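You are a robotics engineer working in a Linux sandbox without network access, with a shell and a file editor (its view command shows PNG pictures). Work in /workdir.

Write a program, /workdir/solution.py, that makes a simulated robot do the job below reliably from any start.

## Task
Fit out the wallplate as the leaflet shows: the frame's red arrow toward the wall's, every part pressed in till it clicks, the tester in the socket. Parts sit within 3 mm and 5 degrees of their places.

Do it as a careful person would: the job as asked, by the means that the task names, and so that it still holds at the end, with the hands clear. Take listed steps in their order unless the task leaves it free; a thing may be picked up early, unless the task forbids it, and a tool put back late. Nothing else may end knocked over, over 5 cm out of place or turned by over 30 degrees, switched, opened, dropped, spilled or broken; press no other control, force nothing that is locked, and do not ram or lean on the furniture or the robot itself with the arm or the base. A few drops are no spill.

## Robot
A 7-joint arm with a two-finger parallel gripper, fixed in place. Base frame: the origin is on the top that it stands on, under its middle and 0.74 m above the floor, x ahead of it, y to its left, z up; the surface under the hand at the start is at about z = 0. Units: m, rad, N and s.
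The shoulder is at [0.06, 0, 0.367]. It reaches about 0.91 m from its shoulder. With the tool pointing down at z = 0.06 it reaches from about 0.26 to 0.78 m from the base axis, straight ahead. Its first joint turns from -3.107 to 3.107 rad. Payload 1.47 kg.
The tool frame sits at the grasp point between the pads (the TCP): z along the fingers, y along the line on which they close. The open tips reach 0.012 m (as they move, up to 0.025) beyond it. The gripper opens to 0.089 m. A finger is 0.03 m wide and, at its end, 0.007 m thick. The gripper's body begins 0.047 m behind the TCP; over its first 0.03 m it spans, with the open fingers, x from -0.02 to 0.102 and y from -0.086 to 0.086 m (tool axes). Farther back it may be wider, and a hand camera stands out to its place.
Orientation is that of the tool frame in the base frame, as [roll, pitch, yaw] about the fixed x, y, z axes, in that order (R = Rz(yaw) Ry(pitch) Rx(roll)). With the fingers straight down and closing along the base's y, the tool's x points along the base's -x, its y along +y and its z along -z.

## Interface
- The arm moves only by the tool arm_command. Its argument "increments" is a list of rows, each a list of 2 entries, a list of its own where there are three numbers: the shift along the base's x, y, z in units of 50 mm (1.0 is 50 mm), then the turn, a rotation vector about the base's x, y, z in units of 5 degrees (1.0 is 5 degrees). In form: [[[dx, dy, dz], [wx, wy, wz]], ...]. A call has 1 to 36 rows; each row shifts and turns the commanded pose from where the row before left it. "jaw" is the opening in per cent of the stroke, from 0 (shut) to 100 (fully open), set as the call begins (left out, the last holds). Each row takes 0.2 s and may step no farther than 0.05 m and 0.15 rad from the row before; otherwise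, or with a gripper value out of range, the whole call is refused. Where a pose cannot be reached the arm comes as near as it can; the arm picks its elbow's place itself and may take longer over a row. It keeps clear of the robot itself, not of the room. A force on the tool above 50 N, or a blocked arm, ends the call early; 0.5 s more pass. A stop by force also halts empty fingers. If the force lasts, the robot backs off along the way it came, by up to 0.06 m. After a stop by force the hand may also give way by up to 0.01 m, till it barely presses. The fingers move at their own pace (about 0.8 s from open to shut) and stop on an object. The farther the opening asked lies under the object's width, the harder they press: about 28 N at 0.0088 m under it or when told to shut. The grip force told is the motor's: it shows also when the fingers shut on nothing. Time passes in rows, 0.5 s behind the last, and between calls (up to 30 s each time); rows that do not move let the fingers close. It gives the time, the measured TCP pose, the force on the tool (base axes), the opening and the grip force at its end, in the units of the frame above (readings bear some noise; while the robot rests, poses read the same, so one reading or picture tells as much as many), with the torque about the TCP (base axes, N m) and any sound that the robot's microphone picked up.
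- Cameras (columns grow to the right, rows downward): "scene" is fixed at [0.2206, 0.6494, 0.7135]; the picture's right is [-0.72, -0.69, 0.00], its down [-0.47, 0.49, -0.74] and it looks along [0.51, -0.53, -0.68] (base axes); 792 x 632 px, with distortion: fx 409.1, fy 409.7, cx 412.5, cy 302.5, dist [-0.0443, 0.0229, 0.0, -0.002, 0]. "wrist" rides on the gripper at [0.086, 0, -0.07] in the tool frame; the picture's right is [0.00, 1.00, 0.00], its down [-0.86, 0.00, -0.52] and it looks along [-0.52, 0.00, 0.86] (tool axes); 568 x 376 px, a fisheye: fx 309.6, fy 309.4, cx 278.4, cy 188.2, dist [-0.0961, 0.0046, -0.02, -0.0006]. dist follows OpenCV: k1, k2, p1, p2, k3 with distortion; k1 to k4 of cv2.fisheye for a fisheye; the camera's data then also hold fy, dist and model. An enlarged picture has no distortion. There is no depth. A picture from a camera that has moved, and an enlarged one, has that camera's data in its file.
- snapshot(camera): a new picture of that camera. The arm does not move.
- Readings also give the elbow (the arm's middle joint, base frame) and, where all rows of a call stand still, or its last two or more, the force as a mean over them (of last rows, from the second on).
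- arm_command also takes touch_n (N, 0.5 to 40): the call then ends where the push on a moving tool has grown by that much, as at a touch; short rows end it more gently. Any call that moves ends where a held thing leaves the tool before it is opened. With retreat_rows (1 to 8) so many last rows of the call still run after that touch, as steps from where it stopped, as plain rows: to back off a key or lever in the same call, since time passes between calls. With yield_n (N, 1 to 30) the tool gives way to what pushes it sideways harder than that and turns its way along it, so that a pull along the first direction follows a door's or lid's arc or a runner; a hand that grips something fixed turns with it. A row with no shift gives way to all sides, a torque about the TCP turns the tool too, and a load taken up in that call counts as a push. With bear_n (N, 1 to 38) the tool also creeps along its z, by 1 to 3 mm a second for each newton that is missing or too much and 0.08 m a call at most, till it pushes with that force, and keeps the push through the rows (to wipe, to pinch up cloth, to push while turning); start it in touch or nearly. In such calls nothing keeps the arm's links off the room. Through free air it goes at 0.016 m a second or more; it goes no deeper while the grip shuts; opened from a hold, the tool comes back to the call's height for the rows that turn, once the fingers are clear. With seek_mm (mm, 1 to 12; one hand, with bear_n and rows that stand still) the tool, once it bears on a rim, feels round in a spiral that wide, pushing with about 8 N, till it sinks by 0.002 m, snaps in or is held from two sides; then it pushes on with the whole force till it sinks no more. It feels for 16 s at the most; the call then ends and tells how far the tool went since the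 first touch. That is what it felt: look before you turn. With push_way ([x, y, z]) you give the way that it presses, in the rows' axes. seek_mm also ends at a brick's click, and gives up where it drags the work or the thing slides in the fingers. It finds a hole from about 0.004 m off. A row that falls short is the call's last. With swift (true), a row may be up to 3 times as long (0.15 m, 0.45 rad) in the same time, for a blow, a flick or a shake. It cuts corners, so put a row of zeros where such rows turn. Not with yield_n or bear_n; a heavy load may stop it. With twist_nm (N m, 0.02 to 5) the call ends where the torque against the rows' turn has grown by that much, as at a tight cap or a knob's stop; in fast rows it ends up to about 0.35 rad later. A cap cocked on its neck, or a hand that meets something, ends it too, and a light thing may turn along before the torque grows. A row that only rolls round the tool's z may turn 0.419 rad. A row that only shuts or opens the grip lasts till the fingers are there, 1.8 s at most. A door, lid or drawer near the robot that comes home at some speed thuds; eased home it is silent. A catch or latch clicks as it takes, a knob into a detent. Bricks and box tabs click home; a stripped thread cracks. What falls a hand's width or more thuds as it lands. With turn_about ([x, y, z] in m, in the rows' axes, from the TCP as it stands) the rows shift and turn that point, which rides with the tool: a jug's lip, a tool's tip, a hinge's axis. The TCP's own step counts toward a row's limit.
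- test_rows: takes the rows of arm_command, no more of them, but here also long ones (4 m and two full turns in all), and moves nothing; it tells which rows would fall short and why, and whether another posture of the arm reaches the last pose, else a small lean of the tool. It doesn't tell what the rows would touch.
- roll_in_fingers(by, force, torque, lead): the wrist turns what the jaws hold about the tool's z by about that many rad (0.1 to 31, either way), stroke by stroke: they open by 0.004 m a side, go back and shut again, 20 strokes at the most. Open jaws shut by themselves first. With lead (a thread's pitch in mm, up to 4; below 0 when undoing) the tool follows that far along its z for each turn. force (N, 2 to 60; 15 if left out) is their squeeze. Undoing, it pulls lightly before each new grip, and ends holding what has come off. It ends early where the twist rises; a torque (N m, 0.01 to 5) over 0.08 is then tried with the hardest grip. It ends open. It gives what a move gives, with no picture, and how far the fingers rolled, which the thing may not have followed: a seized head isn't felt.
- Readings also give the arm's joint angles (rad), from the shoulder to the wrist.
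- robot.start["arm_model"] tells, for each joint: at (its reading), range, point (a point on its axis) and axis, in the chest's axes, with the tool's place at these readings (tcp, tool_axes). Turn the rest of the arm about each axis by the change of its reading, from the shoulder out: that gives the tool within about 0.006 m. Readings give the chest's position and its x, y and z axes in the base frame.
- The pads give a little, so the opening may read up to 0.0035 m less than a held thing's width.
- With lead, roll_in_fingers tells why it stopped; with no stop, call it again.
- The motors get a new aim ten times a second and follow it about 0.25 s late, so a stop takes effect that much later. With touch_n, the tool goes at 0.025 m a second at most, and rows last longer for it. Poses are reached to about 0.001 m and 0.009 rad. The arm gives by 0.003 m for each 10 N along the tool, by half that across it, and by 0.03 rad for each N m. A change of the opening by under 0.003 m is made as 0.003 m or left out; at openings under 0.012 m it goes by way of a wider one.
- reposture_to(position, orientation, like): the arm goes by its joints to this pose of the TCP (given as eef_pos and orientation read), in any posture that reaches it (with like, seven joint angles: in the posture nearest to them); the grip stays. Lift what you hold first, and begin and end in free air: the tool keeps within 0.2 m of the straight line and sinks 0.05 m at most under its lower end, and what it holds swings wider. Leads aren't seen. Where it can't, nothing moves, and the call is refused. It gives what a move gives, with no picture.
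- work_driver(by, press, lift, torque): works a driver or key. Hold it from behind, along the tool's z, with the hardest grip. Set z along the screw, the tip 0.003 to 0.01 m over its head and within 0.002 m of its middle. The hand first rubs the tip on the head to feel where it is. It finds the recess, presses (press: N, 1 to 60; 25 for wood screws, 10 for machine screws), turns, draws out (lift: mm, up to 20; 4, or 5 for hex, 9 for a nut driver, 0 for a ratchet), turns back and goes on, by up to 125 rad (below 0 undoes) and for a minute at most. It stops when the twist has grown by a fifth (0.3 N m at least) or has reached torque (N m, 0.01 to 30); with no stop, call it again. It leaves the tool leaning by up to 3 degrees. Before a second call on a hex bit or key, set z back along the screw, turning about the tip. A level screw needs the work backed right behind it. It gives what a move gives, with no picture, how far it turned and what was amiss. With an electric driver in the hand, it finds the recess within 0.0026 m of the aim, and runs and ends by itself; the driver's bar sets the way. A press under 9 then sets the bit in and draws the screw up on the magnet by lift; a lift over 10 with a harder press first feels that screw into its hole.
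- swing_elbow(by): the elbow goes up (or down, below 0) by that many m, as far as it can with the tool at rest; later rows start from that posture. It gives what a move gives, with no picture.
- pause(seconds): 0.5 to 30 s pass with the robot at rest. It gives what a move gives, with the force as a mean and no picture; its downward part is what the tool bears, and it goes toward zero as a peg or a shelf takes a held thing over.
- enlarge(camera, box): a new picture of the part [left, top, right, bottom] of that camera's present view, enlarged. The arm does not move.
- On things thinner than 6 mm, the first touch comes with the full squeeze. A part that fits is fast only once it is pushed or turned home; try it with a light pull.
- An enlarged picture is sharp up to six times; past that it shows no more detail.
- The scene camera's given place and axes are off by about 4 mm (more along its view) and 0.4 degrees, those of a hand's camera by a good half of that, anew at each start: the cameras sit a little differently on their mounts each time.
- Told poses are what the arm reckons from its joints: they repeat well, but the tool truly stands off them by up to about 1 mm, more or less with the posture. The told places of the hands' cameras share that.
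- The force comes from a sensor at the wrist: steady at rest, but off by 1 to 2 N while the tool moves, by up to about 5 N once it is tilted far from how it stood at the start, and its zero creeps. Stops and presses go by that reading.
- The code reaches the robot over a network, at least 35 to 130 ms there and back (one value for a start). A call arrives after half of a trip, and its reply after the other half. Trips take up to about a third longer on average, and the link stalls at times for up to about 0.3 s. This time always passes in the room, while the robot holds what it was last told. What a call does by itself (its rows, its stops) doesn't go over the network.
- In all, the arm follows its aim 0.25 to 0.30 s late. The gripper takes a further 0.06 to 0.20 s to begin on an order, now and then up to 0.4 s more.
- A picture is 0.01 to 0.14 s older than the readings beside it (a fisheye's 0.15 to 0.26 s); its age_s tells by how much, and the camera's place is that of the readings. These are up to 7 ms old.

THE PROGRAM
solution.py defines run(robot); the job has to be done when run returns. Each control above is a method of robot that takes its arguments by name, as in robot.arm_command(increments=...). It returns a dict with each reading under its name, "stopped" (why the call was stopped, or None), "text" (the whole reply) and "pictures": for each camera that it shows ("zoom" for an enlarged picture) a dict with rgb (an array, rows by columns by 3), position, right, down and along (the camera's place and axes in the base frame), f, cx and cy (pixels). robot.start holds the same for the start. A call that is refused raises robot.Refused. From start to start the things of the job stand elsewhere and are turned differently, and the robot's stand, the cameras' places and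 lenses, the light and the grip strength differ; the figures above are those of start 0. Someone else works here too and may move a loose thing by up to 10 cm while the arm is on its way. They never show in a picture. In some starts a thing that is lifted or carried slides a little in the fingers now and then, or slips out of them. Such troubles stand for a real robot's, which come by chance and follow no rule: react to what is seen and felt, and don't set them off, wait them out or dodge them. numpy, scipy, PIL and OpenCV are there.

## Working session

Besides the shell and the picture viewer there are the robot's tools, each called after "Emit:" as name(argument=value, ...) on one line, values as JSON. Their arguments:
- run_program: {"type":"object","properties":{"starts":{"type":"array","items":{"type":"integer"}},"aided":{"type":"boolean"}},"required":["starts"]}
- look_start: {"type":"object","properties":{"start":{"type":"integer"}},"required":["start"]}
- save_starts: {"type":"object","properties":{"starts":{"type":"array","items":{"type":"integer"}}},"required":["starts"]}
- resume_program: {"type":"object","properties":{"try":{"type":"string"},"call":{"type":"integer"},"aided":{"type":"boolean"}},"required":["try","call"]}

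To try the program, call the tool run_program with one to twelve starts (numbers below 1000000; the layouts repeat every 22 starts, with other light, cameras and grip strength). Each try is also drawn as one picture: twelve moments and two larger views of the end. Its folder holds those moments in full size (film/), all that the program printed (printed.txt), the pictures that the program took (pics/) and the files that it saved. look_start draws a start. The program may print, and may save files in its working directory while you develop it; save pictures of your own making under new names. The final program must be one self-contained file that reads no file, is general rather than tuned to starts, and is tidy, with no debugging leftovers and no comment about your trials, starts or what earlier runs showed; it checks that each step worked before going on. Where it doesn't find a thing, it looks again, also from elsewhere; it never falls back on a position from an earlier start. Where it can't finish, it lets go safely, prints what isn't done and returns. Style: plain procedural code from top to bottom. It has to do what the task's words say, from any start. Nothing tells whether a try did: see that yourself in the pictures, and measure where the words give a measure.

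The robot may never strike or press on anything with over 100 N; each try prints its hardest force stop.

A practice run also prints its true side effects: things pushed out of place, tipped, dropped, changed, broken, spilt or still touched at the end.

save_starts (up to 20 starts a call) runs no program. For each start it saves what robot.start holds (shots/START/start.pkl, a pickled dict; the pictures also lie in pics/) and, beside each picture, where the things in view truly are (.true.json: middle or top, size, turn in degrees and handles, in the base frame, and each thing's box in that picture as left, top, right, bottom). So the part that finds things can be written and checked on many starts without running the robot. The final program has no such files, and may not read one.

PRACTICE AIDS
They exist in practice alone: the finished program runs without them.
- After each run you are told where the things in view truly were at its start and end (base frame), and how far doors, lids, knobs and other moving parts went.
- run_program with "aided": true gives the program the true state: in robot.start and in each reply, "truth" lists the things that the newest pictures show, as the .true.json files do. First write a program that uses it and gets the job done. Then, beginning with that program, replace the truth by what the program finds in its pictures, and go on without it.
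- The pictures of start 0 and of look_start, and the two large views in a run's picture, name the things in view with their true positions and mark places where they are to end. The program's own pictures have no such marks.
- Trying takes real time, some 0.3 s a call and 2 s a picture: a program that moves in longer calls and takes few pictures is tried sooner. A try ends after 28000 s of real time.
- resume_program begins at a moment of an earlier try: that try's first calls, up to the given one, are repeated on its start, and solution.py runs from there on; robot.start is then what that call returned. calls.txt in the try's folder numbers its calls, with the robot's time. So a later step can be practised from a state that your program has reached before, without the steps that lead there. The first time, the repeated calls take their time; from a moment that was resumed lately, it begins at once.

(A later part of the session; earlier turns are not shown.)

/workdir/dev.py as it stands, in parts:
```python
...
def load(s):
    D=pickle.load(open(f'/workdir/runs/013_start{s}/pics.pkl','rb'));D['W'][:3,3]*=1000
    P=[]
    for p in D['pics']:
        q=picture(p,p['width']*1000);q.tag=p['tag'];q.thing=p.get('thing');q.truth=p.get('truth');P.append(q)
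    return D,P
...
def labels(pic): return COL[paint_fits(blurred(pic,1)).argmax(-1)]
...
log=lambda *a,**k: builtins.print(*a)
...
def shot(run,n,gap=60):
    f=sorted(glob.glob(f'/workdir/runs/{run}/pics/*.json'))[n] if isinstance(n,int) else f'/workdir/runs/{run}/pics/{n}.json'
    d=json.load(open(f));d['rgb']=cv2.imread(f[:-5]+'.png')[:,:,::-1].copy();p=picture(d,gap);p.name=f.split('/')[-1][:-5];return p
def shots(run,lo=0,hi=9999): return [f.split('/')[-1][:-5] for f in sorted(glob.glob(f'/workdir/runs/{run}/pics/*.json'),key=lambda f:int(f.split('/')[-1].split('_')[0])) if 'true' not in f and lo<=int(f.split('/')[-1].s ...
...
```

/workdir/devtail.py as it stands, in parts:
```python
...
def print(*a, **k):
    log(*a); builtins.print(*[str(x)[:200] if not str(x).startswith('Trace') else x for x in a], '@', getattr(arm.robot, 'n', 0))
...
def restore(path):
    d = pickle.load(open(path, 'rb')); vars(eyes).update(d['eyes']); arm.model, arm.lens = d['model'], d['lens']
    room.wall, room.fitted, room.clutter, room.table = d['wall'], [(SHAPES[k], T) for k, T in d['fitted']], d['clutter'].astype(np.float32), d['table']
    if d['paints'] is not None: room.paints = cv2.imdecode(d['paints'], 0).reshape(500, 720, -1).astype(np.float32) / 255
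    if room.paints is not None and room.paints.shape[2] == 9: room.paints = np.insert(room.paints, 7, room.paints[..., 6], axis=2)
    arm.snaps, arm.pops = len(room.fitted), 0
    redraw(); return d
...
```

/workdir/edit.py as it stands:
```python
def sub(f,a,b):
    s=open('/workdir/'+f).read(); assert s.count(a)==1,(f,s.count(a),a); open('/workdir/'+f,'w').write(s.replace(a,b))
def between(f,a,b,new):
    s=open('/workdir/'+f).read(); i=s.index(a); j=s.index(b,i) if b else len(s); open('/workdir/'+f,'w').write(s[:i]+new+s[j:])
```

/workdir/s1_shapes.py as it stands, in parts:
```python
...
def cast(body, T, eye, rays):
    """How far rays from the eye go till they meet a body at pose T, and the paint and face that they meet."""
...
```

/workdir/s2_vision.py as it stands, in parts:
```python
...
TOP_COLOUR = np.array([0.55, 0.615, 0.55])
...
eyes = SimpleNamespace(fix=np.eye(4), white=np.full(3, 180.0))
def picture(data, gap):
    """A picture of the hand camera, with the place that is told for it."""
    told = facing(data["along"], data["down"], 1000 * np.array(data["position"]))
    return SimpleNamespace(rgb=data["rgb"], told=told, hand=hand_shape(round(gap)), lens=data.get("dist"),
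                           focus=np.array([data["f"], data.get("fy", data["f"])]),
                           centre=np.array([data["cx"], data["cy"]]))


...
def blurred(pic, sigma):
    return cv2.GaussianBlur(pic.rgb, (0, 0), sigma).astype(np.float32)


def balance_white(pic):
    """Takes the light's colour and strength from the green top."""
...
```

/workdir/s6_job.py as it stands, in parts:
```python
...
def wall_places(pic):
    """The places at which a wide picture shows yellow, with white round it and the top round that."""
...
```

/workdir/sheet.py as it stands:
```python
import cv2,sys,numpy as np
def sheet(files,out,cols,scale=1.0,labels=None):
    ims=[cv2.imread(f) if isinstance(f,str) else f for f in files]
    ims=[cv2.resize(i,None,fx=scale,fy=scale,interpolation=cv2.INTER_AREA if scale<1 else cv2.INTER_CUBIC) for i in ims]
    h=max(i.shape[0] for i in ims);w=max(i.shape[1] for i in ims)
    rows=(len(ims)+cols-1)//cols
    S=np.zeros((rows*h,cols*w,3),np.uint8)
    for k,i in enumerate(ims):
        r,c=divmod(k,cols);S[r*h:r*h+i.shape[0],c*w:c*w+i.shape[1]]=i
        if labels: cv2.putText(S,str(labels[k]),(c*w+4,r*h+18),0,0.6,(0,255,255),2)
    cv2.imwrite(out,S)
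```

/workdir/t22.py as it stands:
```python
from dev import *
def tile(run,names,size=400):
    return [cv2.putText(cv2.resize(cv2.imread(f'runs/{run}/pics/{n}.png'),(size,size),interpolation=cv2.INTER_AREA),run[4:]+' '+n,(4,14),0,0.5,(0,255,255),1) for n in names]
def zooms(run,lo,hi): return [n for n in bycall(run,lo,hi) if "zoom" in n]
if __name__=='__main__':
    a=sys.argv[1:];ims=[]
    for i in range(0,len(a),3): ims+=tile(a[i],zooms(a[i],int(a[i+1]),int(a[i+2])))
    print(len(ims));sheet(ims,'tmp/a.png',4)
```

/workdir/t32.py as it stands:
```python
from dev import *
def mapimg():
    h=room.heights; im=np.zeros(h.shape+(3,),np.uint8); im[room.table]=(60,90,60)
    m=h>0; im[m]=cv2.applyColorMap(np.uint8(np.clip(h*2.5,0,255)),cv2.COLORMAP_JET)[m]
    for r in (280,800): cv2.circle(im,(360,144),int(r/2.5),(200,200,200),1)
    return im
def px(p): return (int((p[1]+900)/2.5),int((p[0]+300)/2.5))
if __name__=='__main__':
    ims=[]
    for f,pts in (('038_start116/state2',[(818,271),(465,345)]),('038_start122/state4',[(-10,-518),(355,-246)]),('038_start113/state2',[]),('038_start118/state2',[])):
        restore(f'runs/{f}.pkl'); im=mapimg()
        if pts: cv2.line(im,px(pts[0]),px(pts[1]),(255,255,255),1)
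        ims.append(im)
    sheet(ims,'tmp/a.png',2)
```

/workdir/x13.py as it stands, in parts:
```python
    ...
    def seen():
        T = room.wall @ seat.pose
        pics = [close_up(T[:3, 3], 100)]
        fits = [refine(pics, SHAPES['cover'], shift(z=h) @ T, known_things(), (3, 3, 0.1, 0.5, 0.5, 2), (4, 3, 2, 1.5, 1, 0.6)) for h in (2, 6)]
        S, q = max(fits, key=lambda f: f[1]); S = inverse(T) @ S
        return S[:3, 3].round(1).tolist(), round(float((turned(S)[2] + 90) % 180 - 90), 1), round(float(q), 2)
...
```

```bash
cd /workdir; python - <<'E'
from t22 import *
n=[x for x in shots('046_start141')];print(n)
sheet(tile('046_start141',n[:12]),'tmp/a.png',4)
E
sed -n 1,110p s2_vision.py
```

```text
['000_wrist', '000_scene', '008_wrist', '012_wrist', '017_wrist', '024_wrist', '033_wrist', '039_wrist', '043_wrist', '047_wrist', '051_wrist', '056_wrist', '061_wrist', '069_wrist', '076_wrist', '079_wrist', '084_wrist', '088_wrist', '094_wrist', '102_wrist', '109_wrist', '115_wrist', '119_wrist']


# ---------------------------------------------------------------- seeing

CAMERA = facing((-0.517, 0, 0.856), (-0.856, 0, -0.517), (86, 0, -70))
TOP_COLOUR = np.array([0.55, 0.615, 0.55])
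HALF_TURN = turn(z=180)

eyes = SimpleNamespace(fix=np.eye(4), white=np.full(3, 180.0))


def picture(data, gap):
    """A picture of the hand camera, with the place that is told for it."""
    told = facing(data["along"], data["down"], 1000 * np.array(data["position"]))
    return SimpleNamespace(rgb=data["rgb"], told=told, hand=hand_shape(round(gap)), lens=data.get("dist"),
                           focus=np.array([data["f"], data.get("fy", data["f"])]),
                           centre=np.array([data["cx"], data["cy"]]))


def eye_of(pic):
    return (pic.told @ eyes.fix)[:3, 3]


def pixels(pic, points, fix=None):
    """Where points show in a picture, and whether they are inside it."""
    local = moved(inverse(pic.told @ (eyes.fix if fix is None else fix)), points)
    off = np.hypot(local[..., 0], local[..., 1]) + 1e-9
    angle = np.arctan2(off, local[..., 2])
    if pic.lens is None:
        spread = np.tan(np.minimum(angle, 1.5))
    else:
        spread = angle * np.polyval([*pic.lens[::-1], 1], np.minimum(angle, 1.1) ** 2)
    at = local[..., :2] * (spread / off)[..., None] * pic.focus + pic.centre
    inside = (angle < 1.05) & (at > 1).all(-1) & (at < np.array(pic.rgb.shape[1::-1]) - 2).all(-1)
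    return at.astype(np.float32), inside


def sample(image, at):
    return cv2.remap(image, at[..., 0], at[..., 1], cv2.INTER_LINEAR, borderMode=cv2.BORDER_REPLICATE)


def blurred(pic, sigma):
    return cv2.GaussianBlur(pic.rgb, (0, 0), sigma).astype(np.float32)


def balance_white(pic):
    """Takes the light's colour and strength from the green top."""
    rgb = blurred(pic, 2).reshape(-1, 3) + 1
    green = np.log(rgb) @ [-0.5, 1, -0.5]
    top = (green > 0.06) & (green < 0.2) & (rgb[:, 1] > np.maximum(rgb[:, 0], 50))
    if top.mean() > 0.03:
        eyes.white = np.median(rgb[top], axis=0) / TOP_COLOUR


def paint_fits(rgb):
    """How well each colour agrees with each paint, from 0 to 1."""
    logs = np.log(rgb / eyes.white.astype(np.float32) + 0.06)
    light = logs.mean(-1)
    warm, green = logs[..., 0] - logs[..., 2], logs[..., 1] - (logs[..., 0] + logs[..., 2]) / 2
    costs = np.stack([((warm - np.clip(warm, *warmth)) / 0.08) ** 2
                      + ((green - np.interp(warm, warmth, greenness)) / (0.025 + 0.02 * abs(warm))) ** 2
                      + ((light - np.clip(light, *brightness)) / 0.12) ** 2
                      for warmth, greenness, brightness in PAINTS.values()], -1)
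    return np.exp((costs.min(-1, keepdims=True) - costs) / 4).astype(np.float32)


def cast_all(things, eye, rays):
    """The nearest of several things along each ray: its distance, and its paint, or else the top's."""
    far, paint = np.full(len(rays), 1e6), np.full(len(rays), PAINT["top"])
    for body, T in things:
        distance, met, _ = cast(body, T, eye, rays)
        paint, far = np.where(distance < far, met, paint), np.minimum(far, distance)
    return far, paint


def behind_hand(pic, rays):
    """How far rays go till they meet the hand that took the picture."""
    return cast(pic.hand, pic.told @ inverse(CAMERA), eye_of(pic), rays)[0]


def patch(pic, centre, half, step, known):
    """A square of rays round a point, with what a guess gains by showing each paint along each ray."""
    eye = eye_of(pic)
    reach = np.linalg.norm(centre - eye)
    axes = facing(centre - eye, pic.told[:3, 1])[:3, :3]
    line = np.arange(-round(half / step), round(half / step) + 1) * step
    points = centre + line[None, :, None] * axes[:, 0] + line[:, None, None] * axes[:, 1]
    at, inside = pixels(pic, points)
    rays = unit(points - eye)
    fits = paint_fits(sample(blurred(pic, max(0.3, 0.35 * step * pic.focus[0] / reach)), at))
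    far, paint = cast_all(known, eye, rays.reshape(-1, 3))
    hidden = (far < reach - 25) | (behind_hand(pic, rays.reshape(-1, 3)) < 1e5)
    seen = inside & ~hidden.reshape(inside.shape)
    expected = np.take_along_axis(fits, paint.reshape(*seen.shape, 1), -1)
    gains = (fits - np.maximum(expected, 0.5)) * seen[..., None] * np.float32(step ** 2)

    def locate(places):
        local = (places - eye) @ axes
        return np.float32(local[..., :2] / local[..., 2:] * reach / step + len(line) // 2)

    return SimpleNamespace(eye=eye, rays=rays, far=far.reshape(seen.shape), fits=fits, gains=gains, seen=seen,
                           locate=locate)


def match(pic, body, guesses, scope, step, known, plane=UP):
    """Slides each guessed pose along a plane to where its paints fit best. Gives a gain and a pose for each."""
    centre = middle_of(body, guesses[0])
    view = patch(pic, centre, body.radius + scope, step, known)
    margin = round(scope / step)
    size = len(view.rays) - 2 * margin
```

View /workdir/tmp/a.png

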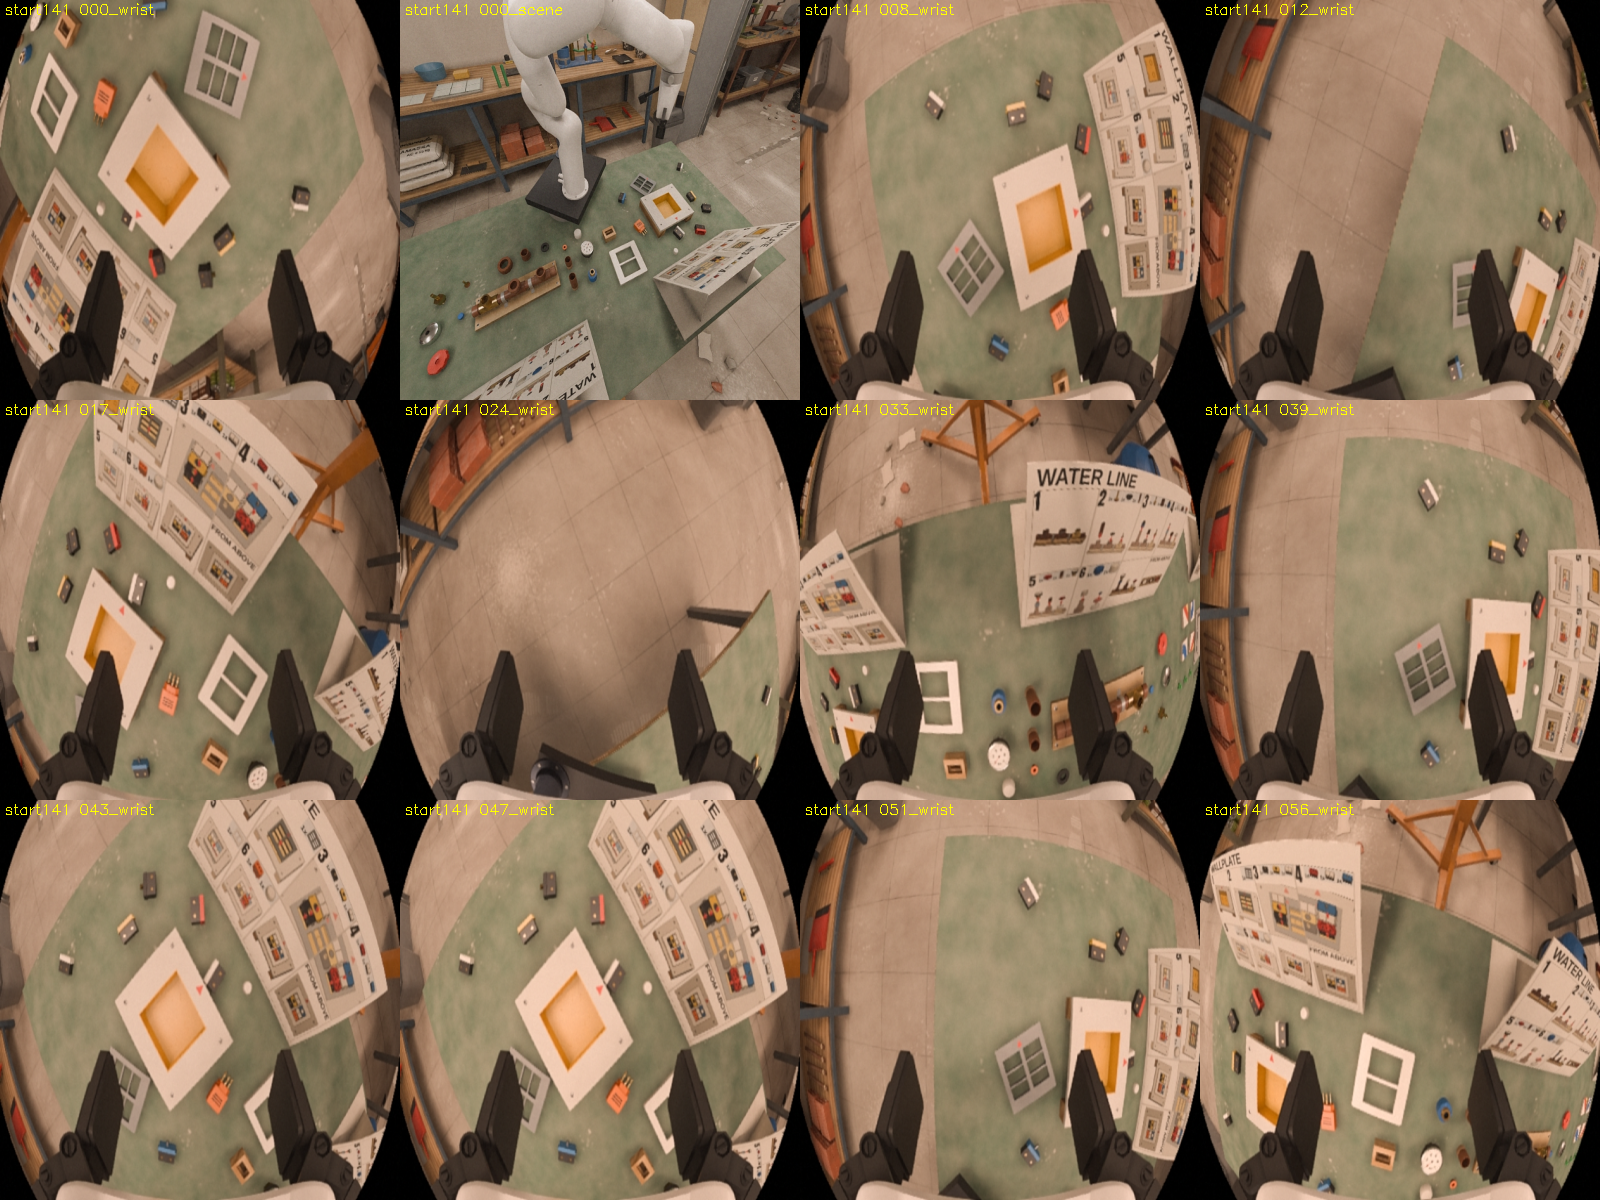

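```bash
cd /workdir && cat > t58.py <<'E'
from t32 import *
restore('runs/043_start129/state0.pkl')
for n in ('008_wrist','017_wrist','043_wrist','024_wrist'):
    eyes.white=np.full(3,180.);eyes.fix=np.eye(4)
    p=shot('046_start141',n,88.8);rgb=blurred(p,2).reshape(-1,3)+1;g=np.log(rgb)@[-.5,1,-.5]
    a=(g>.06)&(g<.2)&(rgb[:,1]>50);b=a&(rgb[:,1]>rgb[:,0])
    print(n,a.mean().round(3),np.median(rgb[a],0),b.mean().round(3),np.median(rgb[b],0) if b.any() else None)
    print(wall_places(p),eyes.white)
# spread of casts over all saved starts
rows=[]
for f in sorted(glob.glob('runs/0[2-4]*_start*/pics/000_wrist.png'))+sorted(glob.glob('shots/*/pics/000_wrist.png')):
    rgb=cv2.GaussianBlur(cv2.imread(f)[:,:,::-1],(0,0),2).reshape(-1,3).astype(np.float32)+1;g=np.log(rgb)@[-.5,1,-.5]
    a=(g>.06)&(g<.2)&(rgb[:,1]>50);b=a&(rgb[:,1]>rgb[:,0]);m=np.median(rgb[a],0)
    rows.append((round(float(np.log(m[0]/m[2])),2),f.split('/')[1].split('start')[-1],round(a.mean(),2),round(b.mean(),2),m.round().tolist(),round(float(np.median(g[a])),3)))
rows=sorted({r[1]:r for r in rows}.values());print(len(rows))
for r in rows[:8]+rows[-12:]: print(*r)
print(sorted(r[5] for r in rows)[:6],sorted(r[5] for r in rows)[-6:]); print(sorted(r[4][1] for r in rows)[:6],sorted(r[4][1] for r in rows)[-6:])
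E
python t58.py
```

```text
008_wrist 0.366 [149. 135. 103.] 0.0 [82.  84.5 77. ]
[] [180. 180. 180.]
017_wrist 0.318 [137. 124.  93.] 0.0 [87. 88. 78.]
[] [180. 180. 180.]
043_wrist 0.335 [143. 130.  98.] 0.0 [92. 93. 86.]
[] [180. 180. 180.]
024_wrist 0.072 [157. 144. 110.] 0.0 None
[] [180. 180. 180.]
118
-0.04 0 0.35 0.32 [83.0, 96.0, 86.0] 0.134
-0.04 10 0.37 0.36 [83.0, 97.0, 86.0] 0.131
-0.04 101 0.42 0.4 [126.0, 141.0, 131.0] 0.09
-0.04 20 0.41 0.39 [110.0, 127.0, 114.0] 0.122
-0.03 97 0.45 0.41 [117.0, 135.0, 121.0] 0.125
-0.01 123 0.4 0.36 [92.0, 107.0, 93.0] 0.134
-0.01 137 0.39 0.37 [123.0, 136.0, 124.0] 0.094
-0.01 99 0.37 0.34 [93.0, 105.0, 94.0] 0.125
0.19 93 0.37 0.3 [96.0, 99.0, 79.0] 0.125
0.2 70 0.45 0.38 [122.0, 127.0, 100.0] 0.133
0.2 75 0.36 0.16 [115.0, 116.0, 94.0] 0.091
0.21 62 0.4 0.31 [96.0, 100.0, 78.0] 0.138
0.22 100 0.36 0.26 [121.0, 125.0, 97.0] 0.124
0.22 126 0.39 0.23 [97.0, 99.0, 78.0] 0.116
0.23 108 0.44 0.19 [134.0, 134.0, 106.0] 0.113
0.23 109 0.35 0.08 [103.0, 102.0, 82.0] 0.103
0.23 149 0.39 0.2 [114.0, 114.0, 91.0] 0.112
0.24 134 0.3 0.21 [84.0, 85.0, 66.0] 0.135
0.27 124 0.4 0.22 [111.0, 110.0, 85.0] 0.127
0.39 141 0.38 0.0 [140.0, 127.0, 95.0] 0.085
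[0.085, 0.086, 0.086, 0.09, 0.09, 0.091] [0.142, 0.143, 0.148, 0.15, 0.15, 0.151]
[85.0, 87.0, 91.0, 91.0, 93.0, 96.0] [141.0, 142.0, 143.0, 145.0, 149.0, 150.0]
```

Emit:
save_starts(starts=[300,301,302,303,304,305,306,307,308,309,310,311,312,313,314,315,316,317,318,319])

```text
shots/300: start.pkl, pics/000_scene.true.json, pics/000_wrist.true.json
shots/301: start.pkl, pics/000_scene.true.json, pics/000_wrist.true.json
shots/302: start.pkl, pics/000_scene.true.json, pics/000_wrist.true.json
shots/303: start.pkl, pics/000_scene.true.json, pics/000_wrist.true.json
shots/304: start.pkl, pics/000_scene.true.json, pics/000_wrist.true.json
shots/305: start.pkl, pics/000_scene.true.json, pics/000_wrist.true.json
shots/306: start.pkl, pics/000_scene.true.json, pics/000_wrist.true.json
shots/307: start.pkl, pics/000_scene.true.json, pics/000_wrist.true.json
shots/308: start.pkl, pics/000_scene.true.json, pics/000_wrist.true.json
shots/309: start.pkl, pics/000_scene.true.json, pics/000_wrist.true.json
shots/310: start.pkl, pics/000_scene.true.json, pics/000_wrist.true.json
shots/311: start.pkl, pics/000_scene.true.json, pics/000_wrist.true.json
shots/312: start.pkl, pics/000_scene.true.json, pics/000_wrist.true.json
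shots/313: start.pkl, pics/000_scene.true.json, pics/000_wrist.true.json
shots/314: start.pkl, pics/000_scene.true.json, pics/000_wrist.true.json
shots/315: start.pkl, pics/000_scene.true.json, pics/000_wrist.true.json
shots/316: start.pkl, pics/000_scene.true.json, pics/000_wrist.true.json
shots/317: start.pkl, pics/000_scene.true.json, pics/000_wrist.true.json
shots/318: start.pkl, pics/000_scene.true.json, pics/000_wrist.true.json
shots/319: start.pkl, pics/000_scene.true.json, pics/000_wrist.true.json
```

```bash
cd /workdir; cat > t59.py <<'E'
from dev import *
def old(rgb):
    g=np.log(rgb)@[-.5,1,-.5];top=(g>.06)&(g<.2)&(rgb[:,1]>np.maximum(rgb[:,0],50))
    return np.median(rgb[top],0) if top.mean()>.03 else np.full(3,np.nan)
def new(rgb):
    warm,green=(np.log(rgb)@[[1,-.5],[0,1],[-1,-.5]]).T
    pale=(abs(warm-.1)<.6)&(rgb[:,1]>50)
    return np.median(rgb[pale&(abs(green-np.percentile(green[pale],88))<.06)],0)
rows=[]
for d in sorted(glob.glob('runs/0[34]*_start*')):
    n=shots(d[5:]);z=[i for i,x in enumerate(n) if 'zoom' in x]
    if not z or 'wrist' not in n[z[0]-1]: continue
    rgb=cv2.GaussianBlur(cv2.imread(f'{d}/pics/{n[z[0]-1]}.png')[:,:,::-1],(0,0),2).reshape(-1,3).astype(np.float32)+1
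    a,b=np.log(old(rgb)),np.log(new(rgb));e=b-a
    rows.append((d[5:],round(b[0]-b[2],3),round(e.mean(),3),round(e[0]-e[2],3),round(e@[-.5,1,-.5],3)))
R=np.array([r[1:] for r in rows]);print(len(R));print(np.nanpercentile(R,[0,5,25,50,75,95,100],axis=0).round(3))
for r in sorted(rows,key=lambda r:-abs(r[4]))[:6]: print(*r)
E
python t59.py
```

```text
77
[[-0.065 -0.021  0.    -0.019]
 [-0.009 -0.016  0.    -0.008]
 [ 0.044 -0.003  0.    -0.003]
 [ 0.093  0.     0.009  0.   ]
 [ 0.154  0.002  0.011  0.005]
 [ 0.211  0.004  0.018  0.01 ]
 [ 0.223  0.034  0.02   0.015]]
046_start149 0.202 -0.021 0.012 -0.019
035_start109 0.211 0.018 0.004 -0.015
038_start116 0.043 -0.0 0.011 0.015
046_start143 0.04 -0.0 0.01 0.014
038_start112 0.081 -0.0 0.009 0.013
043_start127 0.19 -0.021 0.019 -0.012
```

```bash
cd /workdir && python - <<'E'
from edit import sub
sub('s2_vision.py','''    """Takes the light's colour and strength from the green top."""
    rgb = blurred(pic, 2).reshape(-1, 3) + 1
    green = np.log(rgb) @ [-0.5, 1, -0.5]
    top = (green > 0.06) & (green < 0.2) & (rgb[:, 1] > np.maximum(rgb[:, 0], 50))
    if top.mean() > 0.03:
        eyes.white = np.median(rgb[top], axis=0) / TOP_COLOUR
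''','''    """Takes the light's colour and strength from the top, which is the greenest large area under any light."""
    logs = np.log(blurred(pic, 2).reshape(-1, 3) + 1)
    logs = logs[(abs(logs[:, 0] - logs[:, 2] - 0.1) < 0.6) & (logs[:, 1] > np.percentile(logs[:, 1], 25))]
    green = logs @ [-0.5, 1, -0.5]
    eyes.white = np.exp(logs[abs(green - np.percentile(green, 88)) < 0.055].mean(0)) / TOP_COLOUR
''')
E
cat > t59.py <<'E'
from dev import *
def old(rgb):
    g=np.log(rgb)@[-.5,1,-.5];top=(g>.06)&(g<.2)&(rgb[:,1]>np.maximum(rgb[:,0],50))
    return np.median(rgb[top],0) if top.mean()>.03 else np.full(3,np.nan)
rows=[];seen=set()
for d in sorted(glob.glob('runs/0[234]*_start*'))[::-1]:
    s=d.split('start')[1]
    if s in seen or not os.path.isdir(d+'/pics'): continue
    n=shots(d[5:]);z=[i for i,x in enumerate(n) if 'zoom' in x]
    if not z or 'wrist' not in n[z[0]-2] or z[0]<4: continue
    seen.add(s);p=shot(d[5:],n[z[0]-2],88.8)
    balance_white(p)
    a,b=np.log(old(blurred(p,2).reshape(-1,3)+1)),np.log(eyes.white*TOP_COLOUR);e=b-a
    rows.append((d[5:],round(b[0]-b[2],3),round(e.mean(),3),round(e[0]-e[2],3),round(e@[-.5,1,-.5],3)))
R=np.array([r[1:] for r in rows]);print(len(R));print(np.nanpercentile(R,[0,5,25,50,75,95,100],axis=0).round(3))
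for r in sorted(rows,key=lambda r:-abs(r[4]))[:4]: print(*r)
for s in range(300,320):
    p=picture(pickle.load(open(f'shots/{s}/start.pkl','rb'))['pictures']['wrist'],88.8);balance_white(p);b=np.log(eyes.white)
    print(s,round(b[0]-b[2],2),round(b@[-.5,1,-.5],3),round(eyes.white[1]),end=' | ')
E
python t59.py; echo; cat > t60.py <<'E'
from t32 import *
restore('runs/043_start129/state0.pkl');ims=[]
for n in ('008_wrist','017_wrist','043_wrist'):
    eyes.fix=np.eye(4);p=shot('046_start141',n,88.8)
    print(wall_places(p),eyes.white);ims+=[p.rgb[:,:,::-1],np.uint8(np.clip(p.rgb/eyes.white*200,0,255))[:,:,::-1],labels(p)]
    print(p.rgb.reshape(-1,3).max(0))
sheet(ims,'tmp/a.png',3)
E
python t60.py
```

```text
94
[[-0.053 -0.058 -0.01  -0.022]
 [-0.003 -0.027 -0.001 -0.016]
 [ 0.054 -0.019  0.005 -0.006]
 [ 0.098 -0.012  0.009 -0.003]
 [ 0.14   0.006  0.014 -0.001]
 [ 0.216  0.037  0.021  0.002]
 [ 0.234  0.053  0.027  0.006]]
036_start84 0.03 -0.021 0.018 -0.022
035_start109 0.227 0.053 0.024 -0.019
042_start126 0.205 0.0 0.002 -0.017
027_start93 0.187 0.039 0.015 -0.017
300 0.07 0.023 163 | 301 0.09 0.024 212 | 302 0.09 0.001 278 | 303 0.03 -0.001 192 | 304 0.09 0.005 198 | 305 0.04 0.005 211 | 306 0.06 0.012 197 | 307 0.19 0.033 211 | 308 0.01 0.023 164 | 309 0.14 0.029 174 | 310 0.15 0.006 208 | 311 0.14 0.005 220 | 312 0.04 0.017 204 | 313 0.18 0.035 203 | 314 0.18 -0.011 192 | 315 0.15 -0.003 184 | 316 0.2 0.016 161 | 317 0.05 0.012 175 | 318 0.14 0.026 190 | 319 0.12 -0.015 273 | 
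[array([500., 125.,   0.]), array([ 742.5, -282.5,    0. ])] [267.54280784 216.07467527 184.97657082]
[255 225 197]
[array([532.5, 127.5,   0. ]), array([ 610., -430.,    0.])] [245.05193537 197.09174924 166.37329102]
[255 230 206]
[array([467.5, 117.5,   0. ]), array([ 705. , -217.5,    0. ])] [257.8493153  207.92673002 176.51411577]
[255 227 200]
```

View /workdir/tmp/a.png

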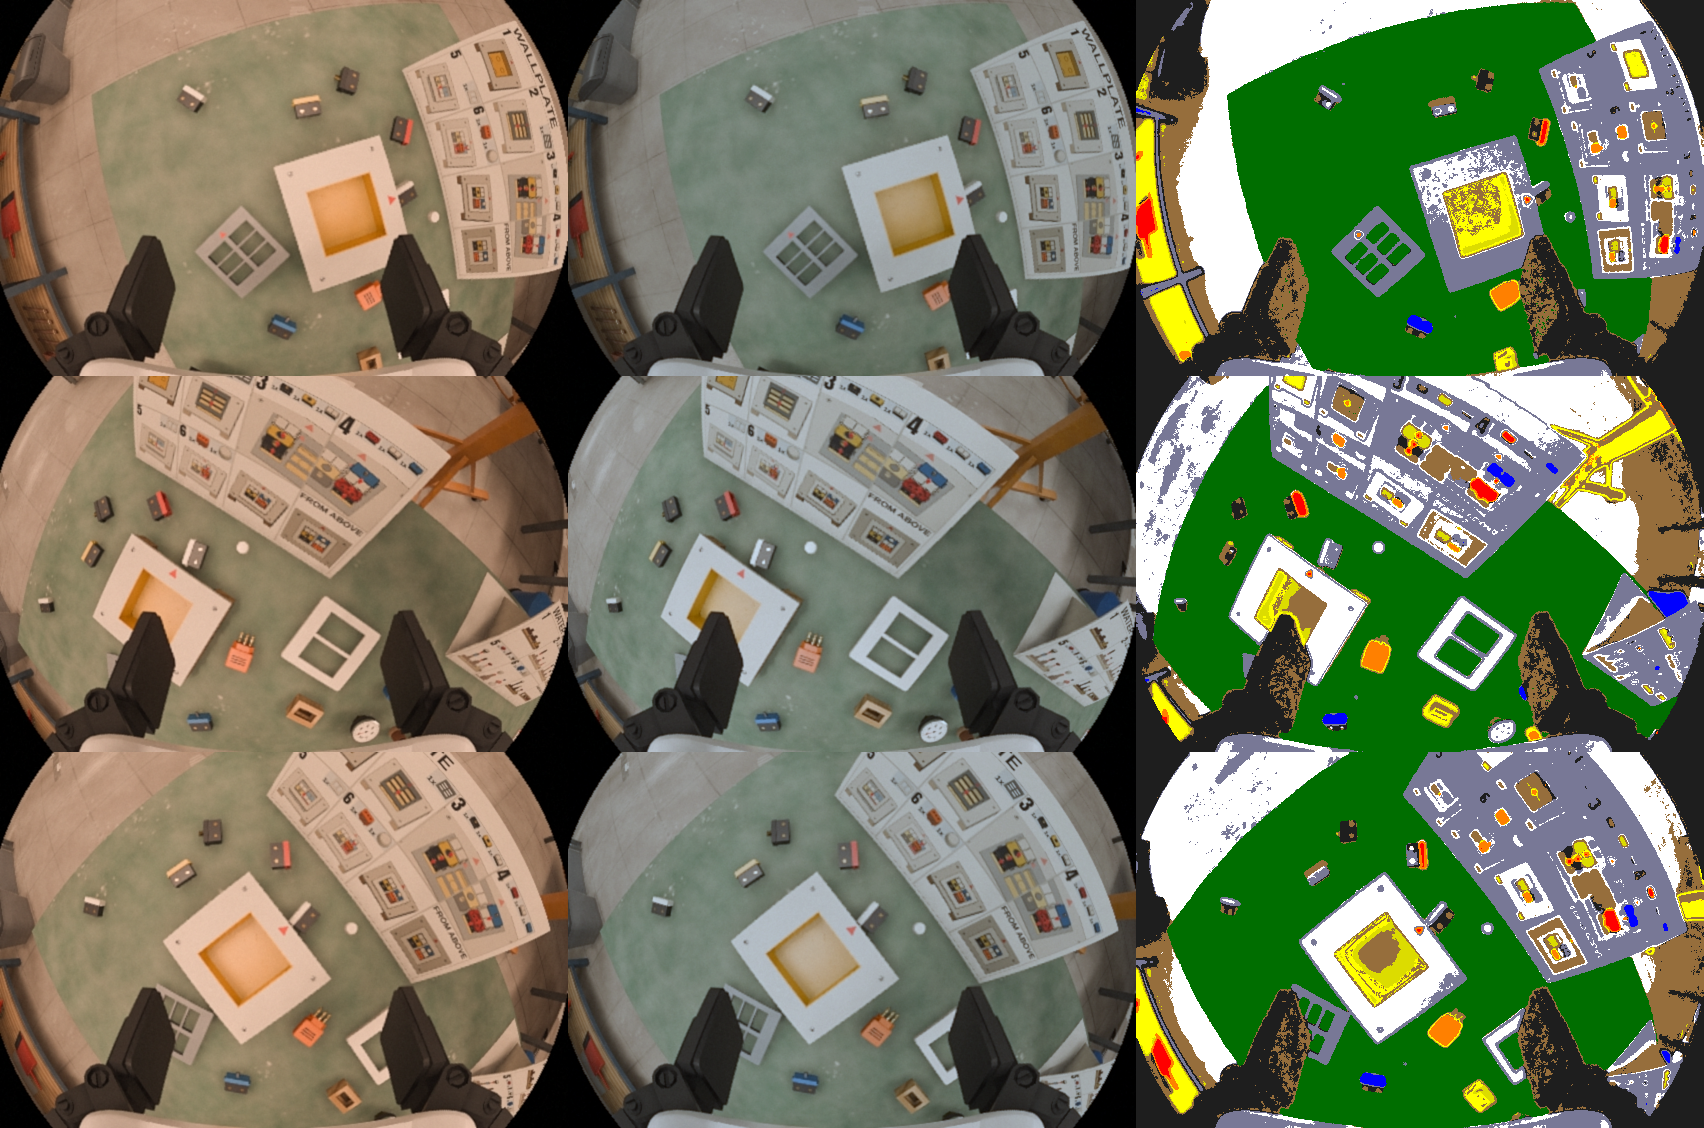

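```bash
cd /workdir && cat > t61.py <<'E'
from dev import *
M=np.array([[1,-.5,1/3],[0,1,1/3],[-1,-.5,1/3]])
def old(rgb):
    g=np.log(rgb)@[-.5,1,-.5];top=(g>.06)&(g<.2)&(rgb[:,1]>np.maximum(rgb[:,0],50))
    return np.log(np.median(rgb[top],0)) if top.mean()>.03 else np.full(3,np.nan)
def var(rgb,pc,w,f):
    logs=np.log(rgb);logs=logs[(abs(logs[:,0]-logs[:,2]-.1)<.6)&(logs[:,1]>np.percentile(logs[:,1],25))]
    g=logs@[-.5,1,-.5];return f(logs[abs(g-np.percentile(g,pc))<w],axis=0)
V={'old':old,**{f'{pc} {w} {f.__name__}':(lambda rgb,pc=pc,w=w,f=f:var(rgb,pc,w,f)) for pc,w in ((88,.055),(88,.04),(88,.03),(85,.035),(92,.05)) for f in (np.mean,np.median)}}
rows={k:[] for k in V};seen=set();cast=[]
for d in sorted(glob.glob('runs/0[234]*_start*'))[::-1]:
    s=d.split('start')[1]
    if s in seen or not os.path.isdir(d+'/pics'): continue
    n=shots(d[5:]);z=[i for i,x in enumerate(n) if 'zoom' in x]
    if not z or 'wrist' not in n[z[0]-2] or z[0]<4: continue
    seen.add(s);rgb=blurred(shot(d[5:],n[z[0]-2],88.8),2).reshape(-1,3)+1
    w=np.log(blurred(shot(d[5:],n[z[0]],88.8),2).reshape(-1,3)+1);c=w@M
    w=w[(abs(c[:,0]-.1)<.3)&(c[:,2]>np.percentile(c[:,2],88))].mean(0)
    for k,f in V.items(): rows[k].append((w-f(rgb)+np.log(TOP_COLOUR))@M)
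    cast.append(w@M)
for k,R in rows.items(): R=np.array(R);print(k,np.nanmean(R,0).round(3),np.nanstd(R,0).round(4),np.nanmin(R,0).round(3),np.nanmax(R,0).round(3))
E
python t61.py
```

```text
old [-0.013 -0.002 -0.013] [0.0293 0.0096 0.1127] [-0.077 -0.021 -0.313] [0.076 0.019 0.332]
88 0.055 mean [-0.023  0.002 -0.009] [0.0296 0.0082 0.107 ] [-0.085 -0.015 -0.319] [0.066 0.024 0.328]
88 0.055 median [-0.017 -0.001 -0.023] [0.0313 0.0092 0.1105] [-0.088 -0.021 -0.331] [0.077 0.023 0.324]
88 0.04 mean [-0.02   0.    -0.003] [0.0297 0.0083 0.1084] [-0.083 -0.016 -0.312] [0.07  0.022 0.33 ]
88 0.04 median [-0.016 -0.002 -0.019] [0.03   0.009  0.1114] [-0.084 -0.021 -0.323] [0.065 0.019 0.324]
88 0.03 mean [-0.019 -0.002  0.004] [0.0299 0.0084 0.1093] [-0.083 -0.018 -0.304] [0.072 0.02  0.333]
88 0.03 median [-0.014 -0.003 -0.012] [0.031  0.0088 0.1117] [-0.085 -0.023 -0.307] [0.076 0.017 0.332]
85 0.035 mean [-0.02   0.    -0.003] [0.0298 0.0084 0.1085] [-0.083 -0.016 -0.312] [0.07  0.022 0.331]
85 0.035 median [-0.016 -0.003 -0.019] [0.0305 0.0092 0.1114] [-0.084 -0.022 -0.323] [0.065 0.019 0.324]
92 0.05 mean [-0.021  0.001 -0.005] [0.0296 0.0083 0.1079] [-0.084 -0.016 -0.314] [0.069 0.023 0.33 ]
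92 0.05 median [-0.016 -0.002 -0.021] [0.0307 0.0088 0.1113] [-0.09  -0.021 -0.323] [0.065 0.023 0.324]
```

```bash
cd /workdir && python - <<'E'
from edit import sub
sub('s2_vision.py','''np.exp(logs[abs(green - np.percentile(green, 88)) < 0.055].mean(0)) / TOP_COLOUR''','''np.exp(np.median(logs[abs(green - np.percentile(green, 88)) < 0.04], axis=0)) / TOP_COLOUR''')
E
grep -c "would not go" runs/04[23]_start*/log.txt runs/038_start*/log.txt | grep -v ":0"; tail -n 230 runs/046_start139/calls.txt | awk '{printf "%s:%s:%s ", $1,$2,substr($NF,1,4)}' | fold -w 200; echo; head -3 runs/046_start139/calls.txt; ls runs/046_start139; grep -h -A14 "^STEP 8" runs/043_start13[0-2]/log.txt | tr -s ' ' | cut -c1-120 | head -30
```

```text
runs/042_start105/log.txt:1
725:1007.7:arm_ 726:1009.8:arm_ 727:1010.9:paus 728:1010.9:enla 729:1012.0:arm_ 730:1012.9:repo 731:1014.3:repo 732:1015.8:repo 733:1017.2:repo 734:1018.7:repo 735:1020.1:repo 736:1021.3:repo 737:1022
.1:repo 738:1023.1:paus 739:1023.2:enla 740:1024.0:arm_ 741:1027.7:arm_ 742:1029.7:arm_ 743:1031.4:arm_ 744:1032.6:arm_ 745:1034.2:repo 746:1035.2:paus 747:1035.3:enla 748:1038.0:repo 749:1039.5:repo 
750:1041.0:repo 751:1042.0:paus 752:1042.1:enla 753:1044.2:repo 754:1046.5:repo 755:1047.5:paus 756:1047.6:enla 757:1049.6:repo 758:1051.9:repo 759:1053.5:repo 760:1055.0:repo 761:1056.5:repo 762:1057
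.6:paus 763:1057.6:enla 764:1059.5:arm_ 765:1061.0:repo 766:1062.5:repo 767:1064.0:repo 768:1065.4:repo 769:1066.4:paus 770:1066.5:enla 771:1070.1:arm_ 772:1072.4:arm_ 773:1073.5:paus 774:1073.5:enla 
775:1074.5:arm_ 776:1075.5:repo 777:1076.9:repo 778:1078.2:repo 779:1079.3:repo 780:1080.3:repo 781:1081.3:repo 782:1082.2:repo 783:1083.1:repo 784:1084.2:repo 785:1085.2:repo 786:1086.0:repo 787:1087
.0:paus 788:1087.1:enla 789:1088.0:arm_ 790:1090.5:arm_ 791:1102.8:arm_ 792:1105.4:arm_ 793:1108.0:arm_ 794:1110.5:arm_ 795:1113.1:arm_ 796:1115.3:arm_ 797:1116.4:arm_ 798:1117.5:paus 799:1117.5:enla 
800:1118.5:arm_ 801:1121.0:arm_ 802:1138.3:arm_ 803:1155.1:arm_ 804:1156.3:arm_ 805:1157.2:arm_ 806:1158.6:repo 807:1159.6:repo 808:1160.5:repo 809:1161.5:repo 810:1162.4:repo 811:1163.4:repo 812:1164
.4:repo 813:1165.5:repo 814:1166.8:repo 815:1167.9:repo 816:1168.7:repo 817:1169.8:paus 818:1169.8:enla 819:1170.6:arm_ 820:1174.3:arm_ 821:1176.2:arm_ 822:1178.0:arm_ 823:1179.2:arm_ 824:1181.3:arm_ 
825:1182.4:repo 826:1183.9:repo 827:1185.5:repo 828:1187.0:repo 829:1188.1:paus 830:1188.1:snap 831:1189.4:repo 832:1190.4:paus 833:1190.4:snap 834:1192.1:repo 835:1193.2:paus 836:1193.2:snap 837:1194
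.6:repo 838:1195.9:repo 839:1196.9:paus 840:1197.0:snap 841:1199.1:repo 842:1200.1:paus 843:1200.2:snap 844:1202.2:repo 845:1203.2:paus 846:1203.3:snap 847:1204.4:repo 848:1205.5:paus 849:1205.5:snap 
850:1207.5:repo 851:1208.6:paus 852:1208.6:snap 853:1212.6:repo 854:1214.7:repo 855:1215.7:paus 856:1215.8:enla 857:1219.3:repo 858:1220.8:repo 859:1222.2:repo 860:1223.3:paus 861:1223.3:enla 862:1225
.5:repo 863:1227.7:repo 864:1228.8:repo 865:1229.8:paus 866:1229.9:enla 867:1232.2:repo 868:1233.7:repo 869:1235.3:repo 870:1236.9:repo 871:1238.5:repo 872:1240.0:repo 873:1241.1:paus 874:1241.1:enla 
875:1243.7:arm_ 876:1244.7:repo 877:1246.2:repo 878:1247.8:repo 879:1249.4:repo 880:1250.4:repo 881:1251.5:paus 882:1251.5:enla 883:1255.1:arm_ 884:1257.3:arm_ 885:1258.3:paus 886:1258.4:enla 887:1259
.4:arm_ 888:1260.4:repo 889:1261.5:repo 890:1262.8:repo 891:1263.9:repo 892:1265.1:repo 893:1266.2:repo 894:1267.1:repo 895:1268.1:repo 896:1269.0:repo 897:1269.8:repo 898:1270.8:paus 899:1270.9:enla 
900:1271.7:arm_ 901:1274.9:arm_ 902:1277.4:arm_ 903:1279.6:arm_ 904:1281.5:arm_ 905:1283.3:arm_ 906:1284.6:arm_ 907:1286.6:arm_ 908:1288.2:repo 909:1289.1:repo 910:1292.9:arm_ 911:1296.1:arm_ 912:1298
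.2:arm_ 913:1299.8:arm_ 914:1301.6:arm_ 915:1302.7:arm_ 916:1306.1:repo 917:1307.7:repo 918:1308.7:paus 919:1308.8:enla 920:1313.3:arm_ 921:1315.1:repo 922:1316.7:repo 923:1317.8:paus 924:1317.8:enla 
925:1321.2:arm_ 926:1323.4:arm_ 927:1324.4:paus 928:1324.5:enla 929:1325.5:arm_ 930:1326.4:repo 931:1327.2:repo 932:1328.1:repo 933:1328.9:repo 934:1329.8:repo 935:1330.7:repo 936:1331.5:repo 937:1332
.4:repo 938:1333.2:repo 939:1334.1:repo 940:1334.9:repo 941:1335.8:repo 942:1336.7:repo 943:1337.5:repo 944:1338.5:paus 945:1338.6:enla 946:1339.4:arm_ 947:1341.5:arm_ 948:1344.8:arm_ 949:1347.4:arm_ 
950:1349.5:arm_ 951:1351.3:arm_ 952:1353.0:arm_ 953:1354.2:arm_ 954:1355.3:arm_ 
1 1.4 s arm_command
2 3.1 s reposture_to
3 4.7 s reposture_to
calls.txt
film
film.png
pics
printed.txt
solution.py
STEP 8 tester call 775 t 1063 cpu 75
 identify tester tester 0.8 [ 354.1 -140.7 11.1] [ 22. 115. 115.] 1
 margin 19
 margin 57
 cost 4.4
 move False 4.4 lean 0 0 gap 80.0 [615. -48. 11.]
 last 0.88 [ 0.2 -0.2 0. ]
 picked 64.8 of 64.0 [-0.4 0.2 0.2] bias [-1.3 -0.7 0.9] [-0.5 -0.1 0. ] 0.98
 set [ 0.6 0.2 -0.5]
 identify tester tester 0.64 [615. -47.7 11.1] [ 1. -127. -127.] 1
 margin 26
 cost 3.5
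 move True 3.5 lean 55 35 gap 54 [ 455. -196. 56.]
 last 0.84 [ 0.2 -0.3 -0. ]
 picked 38.1 of 38 [ 0.3 -0.8 -0.2] bias [-0.8 0.1 1. ] [ 0.1 0.3 -0. ] 0.84
--
STEP 8 tester call 779 t 1110 cpu 106
 identify tester tester 0.81 [ 122.7 -274.1 11.1] [90. 10. 10.] 1
 margin 26
 cost 2.7
 move False 2.7 lean 0 0 gap 54 [ 286. -328. 11.]
 last 0.79 [-0.3 0.1 -0. ]
 picked 38.0 of 38 [ 0.6 -0.5 -0.7] bias [-1.5 0.5 1.3] [0.3 0.2 0.6] 0.82
 hold 0.86 [ 0.1 0.2 -1.2] [ 0.1 -2.2 -0.6]
 set [-0.3 -0.7 0.7]
 identify tester tester 0.77 [ 285.9 -329.2 11.1] [81. 46. 46.] 1
 margin 11
 margin 38
 cost 3.8
 move True 3.8 lean 45 45 gap 54 [ 183. -460. 56.]
```

```bash
cd /workdir && awk '$2>1850 && $2<2130{printf "%s:%s:%s ", $1,$2,substr($NF,1,4)}' runs/046_start144/calls.txt | tr ' ' '\n' | grep -v "repo\|paus\|snap" | tr '\n' ' ' | fold -w 200; echo; grep -B22 -A3 "would not go" runs/042_start105/log.txt | tr -s ' ' | cut -c1-140; python t22.py 046_start139 768 820 046_start139 880 900
```

```text
1182:1850.8:arm_ 1183:1852.4:arm_ 1184:1854.1:arm_ 1185:1856.0:arm_ 1186:1857.4:arm_ 1192:1868.5:enla 1197:1874.8:enla 1198:1880.2:arm_ 1206:1890.9:enla 1207:1894.6:arm_ 1208:1896.9:arm_ 1210:1898.2:e
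nla 1211:1899.5:arm_ 1228:1917.0:arm_ 1229:1921.1:arm_ 1230:1923.2:arm_ 1231:1925.1:arm_ 1232:1926.4:arm_ 1235:1930.0:enla 1240:1936.7:enla 1241:1938.7:arm_ 1246:1944.6:enla 1247:1948.4:arm_ 1248:1950
.6:arm_ 1250:1951.9:enla 1251:1953.0:arm_ 1266:1969.9:enla 1267:1970.8:arm_ 1268:1973.5:arm_ 1269:1978.5:arm_ 1270:1981.2:arm_ 1271:1983.9:arm_ 1272:1986.6:arm_ 1273:1989.2:arm_ 1274:1991.6:arm_ 1275:
1992.9:arm_ 1277:1994.2:enla 1278:1995.3:arm_ 1279:1998.0:arm_ 1280:2004.7:arm_ 1281:2007.4:arm_ 1282:2010.1:arm_ 1283:2012.8:arm_ 1284:2015.7:arm_ 1285:2018.0:arm_ 1286:2019.3:arm_ 1287:2020.3:arm_ 1
302:2037.2:enla 1303:2038.2:arm_ 1304:2042.0:arm_ 1305:2044.2:arm_ 1306:2046.0:arm_ 1307:2047.3:arm_ 1308:2049.3:arm_ 1346:2095.0:enla 1351:2102.0:enla 1352:2104.3:arm_ 1357:2110.5:enla 1358:2114.2:ar
m_ 1359:2116.6:arm_ 1361:2117.9:enla 1362:2119.0:arm_ 
 set [0. 0.3 3.7]
 identify tester tester 0.81 [467.7 -65. 11.1] [90. -0. -0.] 1
 margin 1
 margin 10
 margin 20
 margin 14
 cost 4.1
 move True 4.1 lean 55 35 gap 54 [495. 148. 56.]
 last 0.87 [-0.1 0.2 0. ]
 picked 38.1 of 38 [-1.6 -0.8 -0.4] bias [-0.7 -0.1 1.9] [ 0.1 1. -0.3] 0.75
 hold 0.68 [-0.4 0.8 -0. ] [0. 4.4 0.2]
 touch [ 0.7 0.3 20.2]
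 STOP 2460 arm_command stopped in row 5: it sank and bears again, or is held from two sides; the commanded pose is now the measured one
 seek [-0.8 0.5 12.9]
 push 8 [23.6 -3.7 55.1] 0
 push 11 [23.5 -3.6 55. ] 0
 push 14 [23.5 -3.6 55. ] 0
 push 18 [23.2 -3.7 54.9] 0
 hold 0.68 [0.4 0. 0.2] [-0.1 0.6 -0.3]
 touch [-0.4 -0.1 23.1]
 seek [ 0. 0.6 19.9]
 seek [ 0.9 0.3 19.9]
Trouble with the tester part: the tester part would not go into its seat.
 hold 0.54 [-1.2 -0.2 1.1] [ 0.5 -0.8 -0.8]
 set [ 0.1 -0.7 -2.3]
 survey 8
8
```

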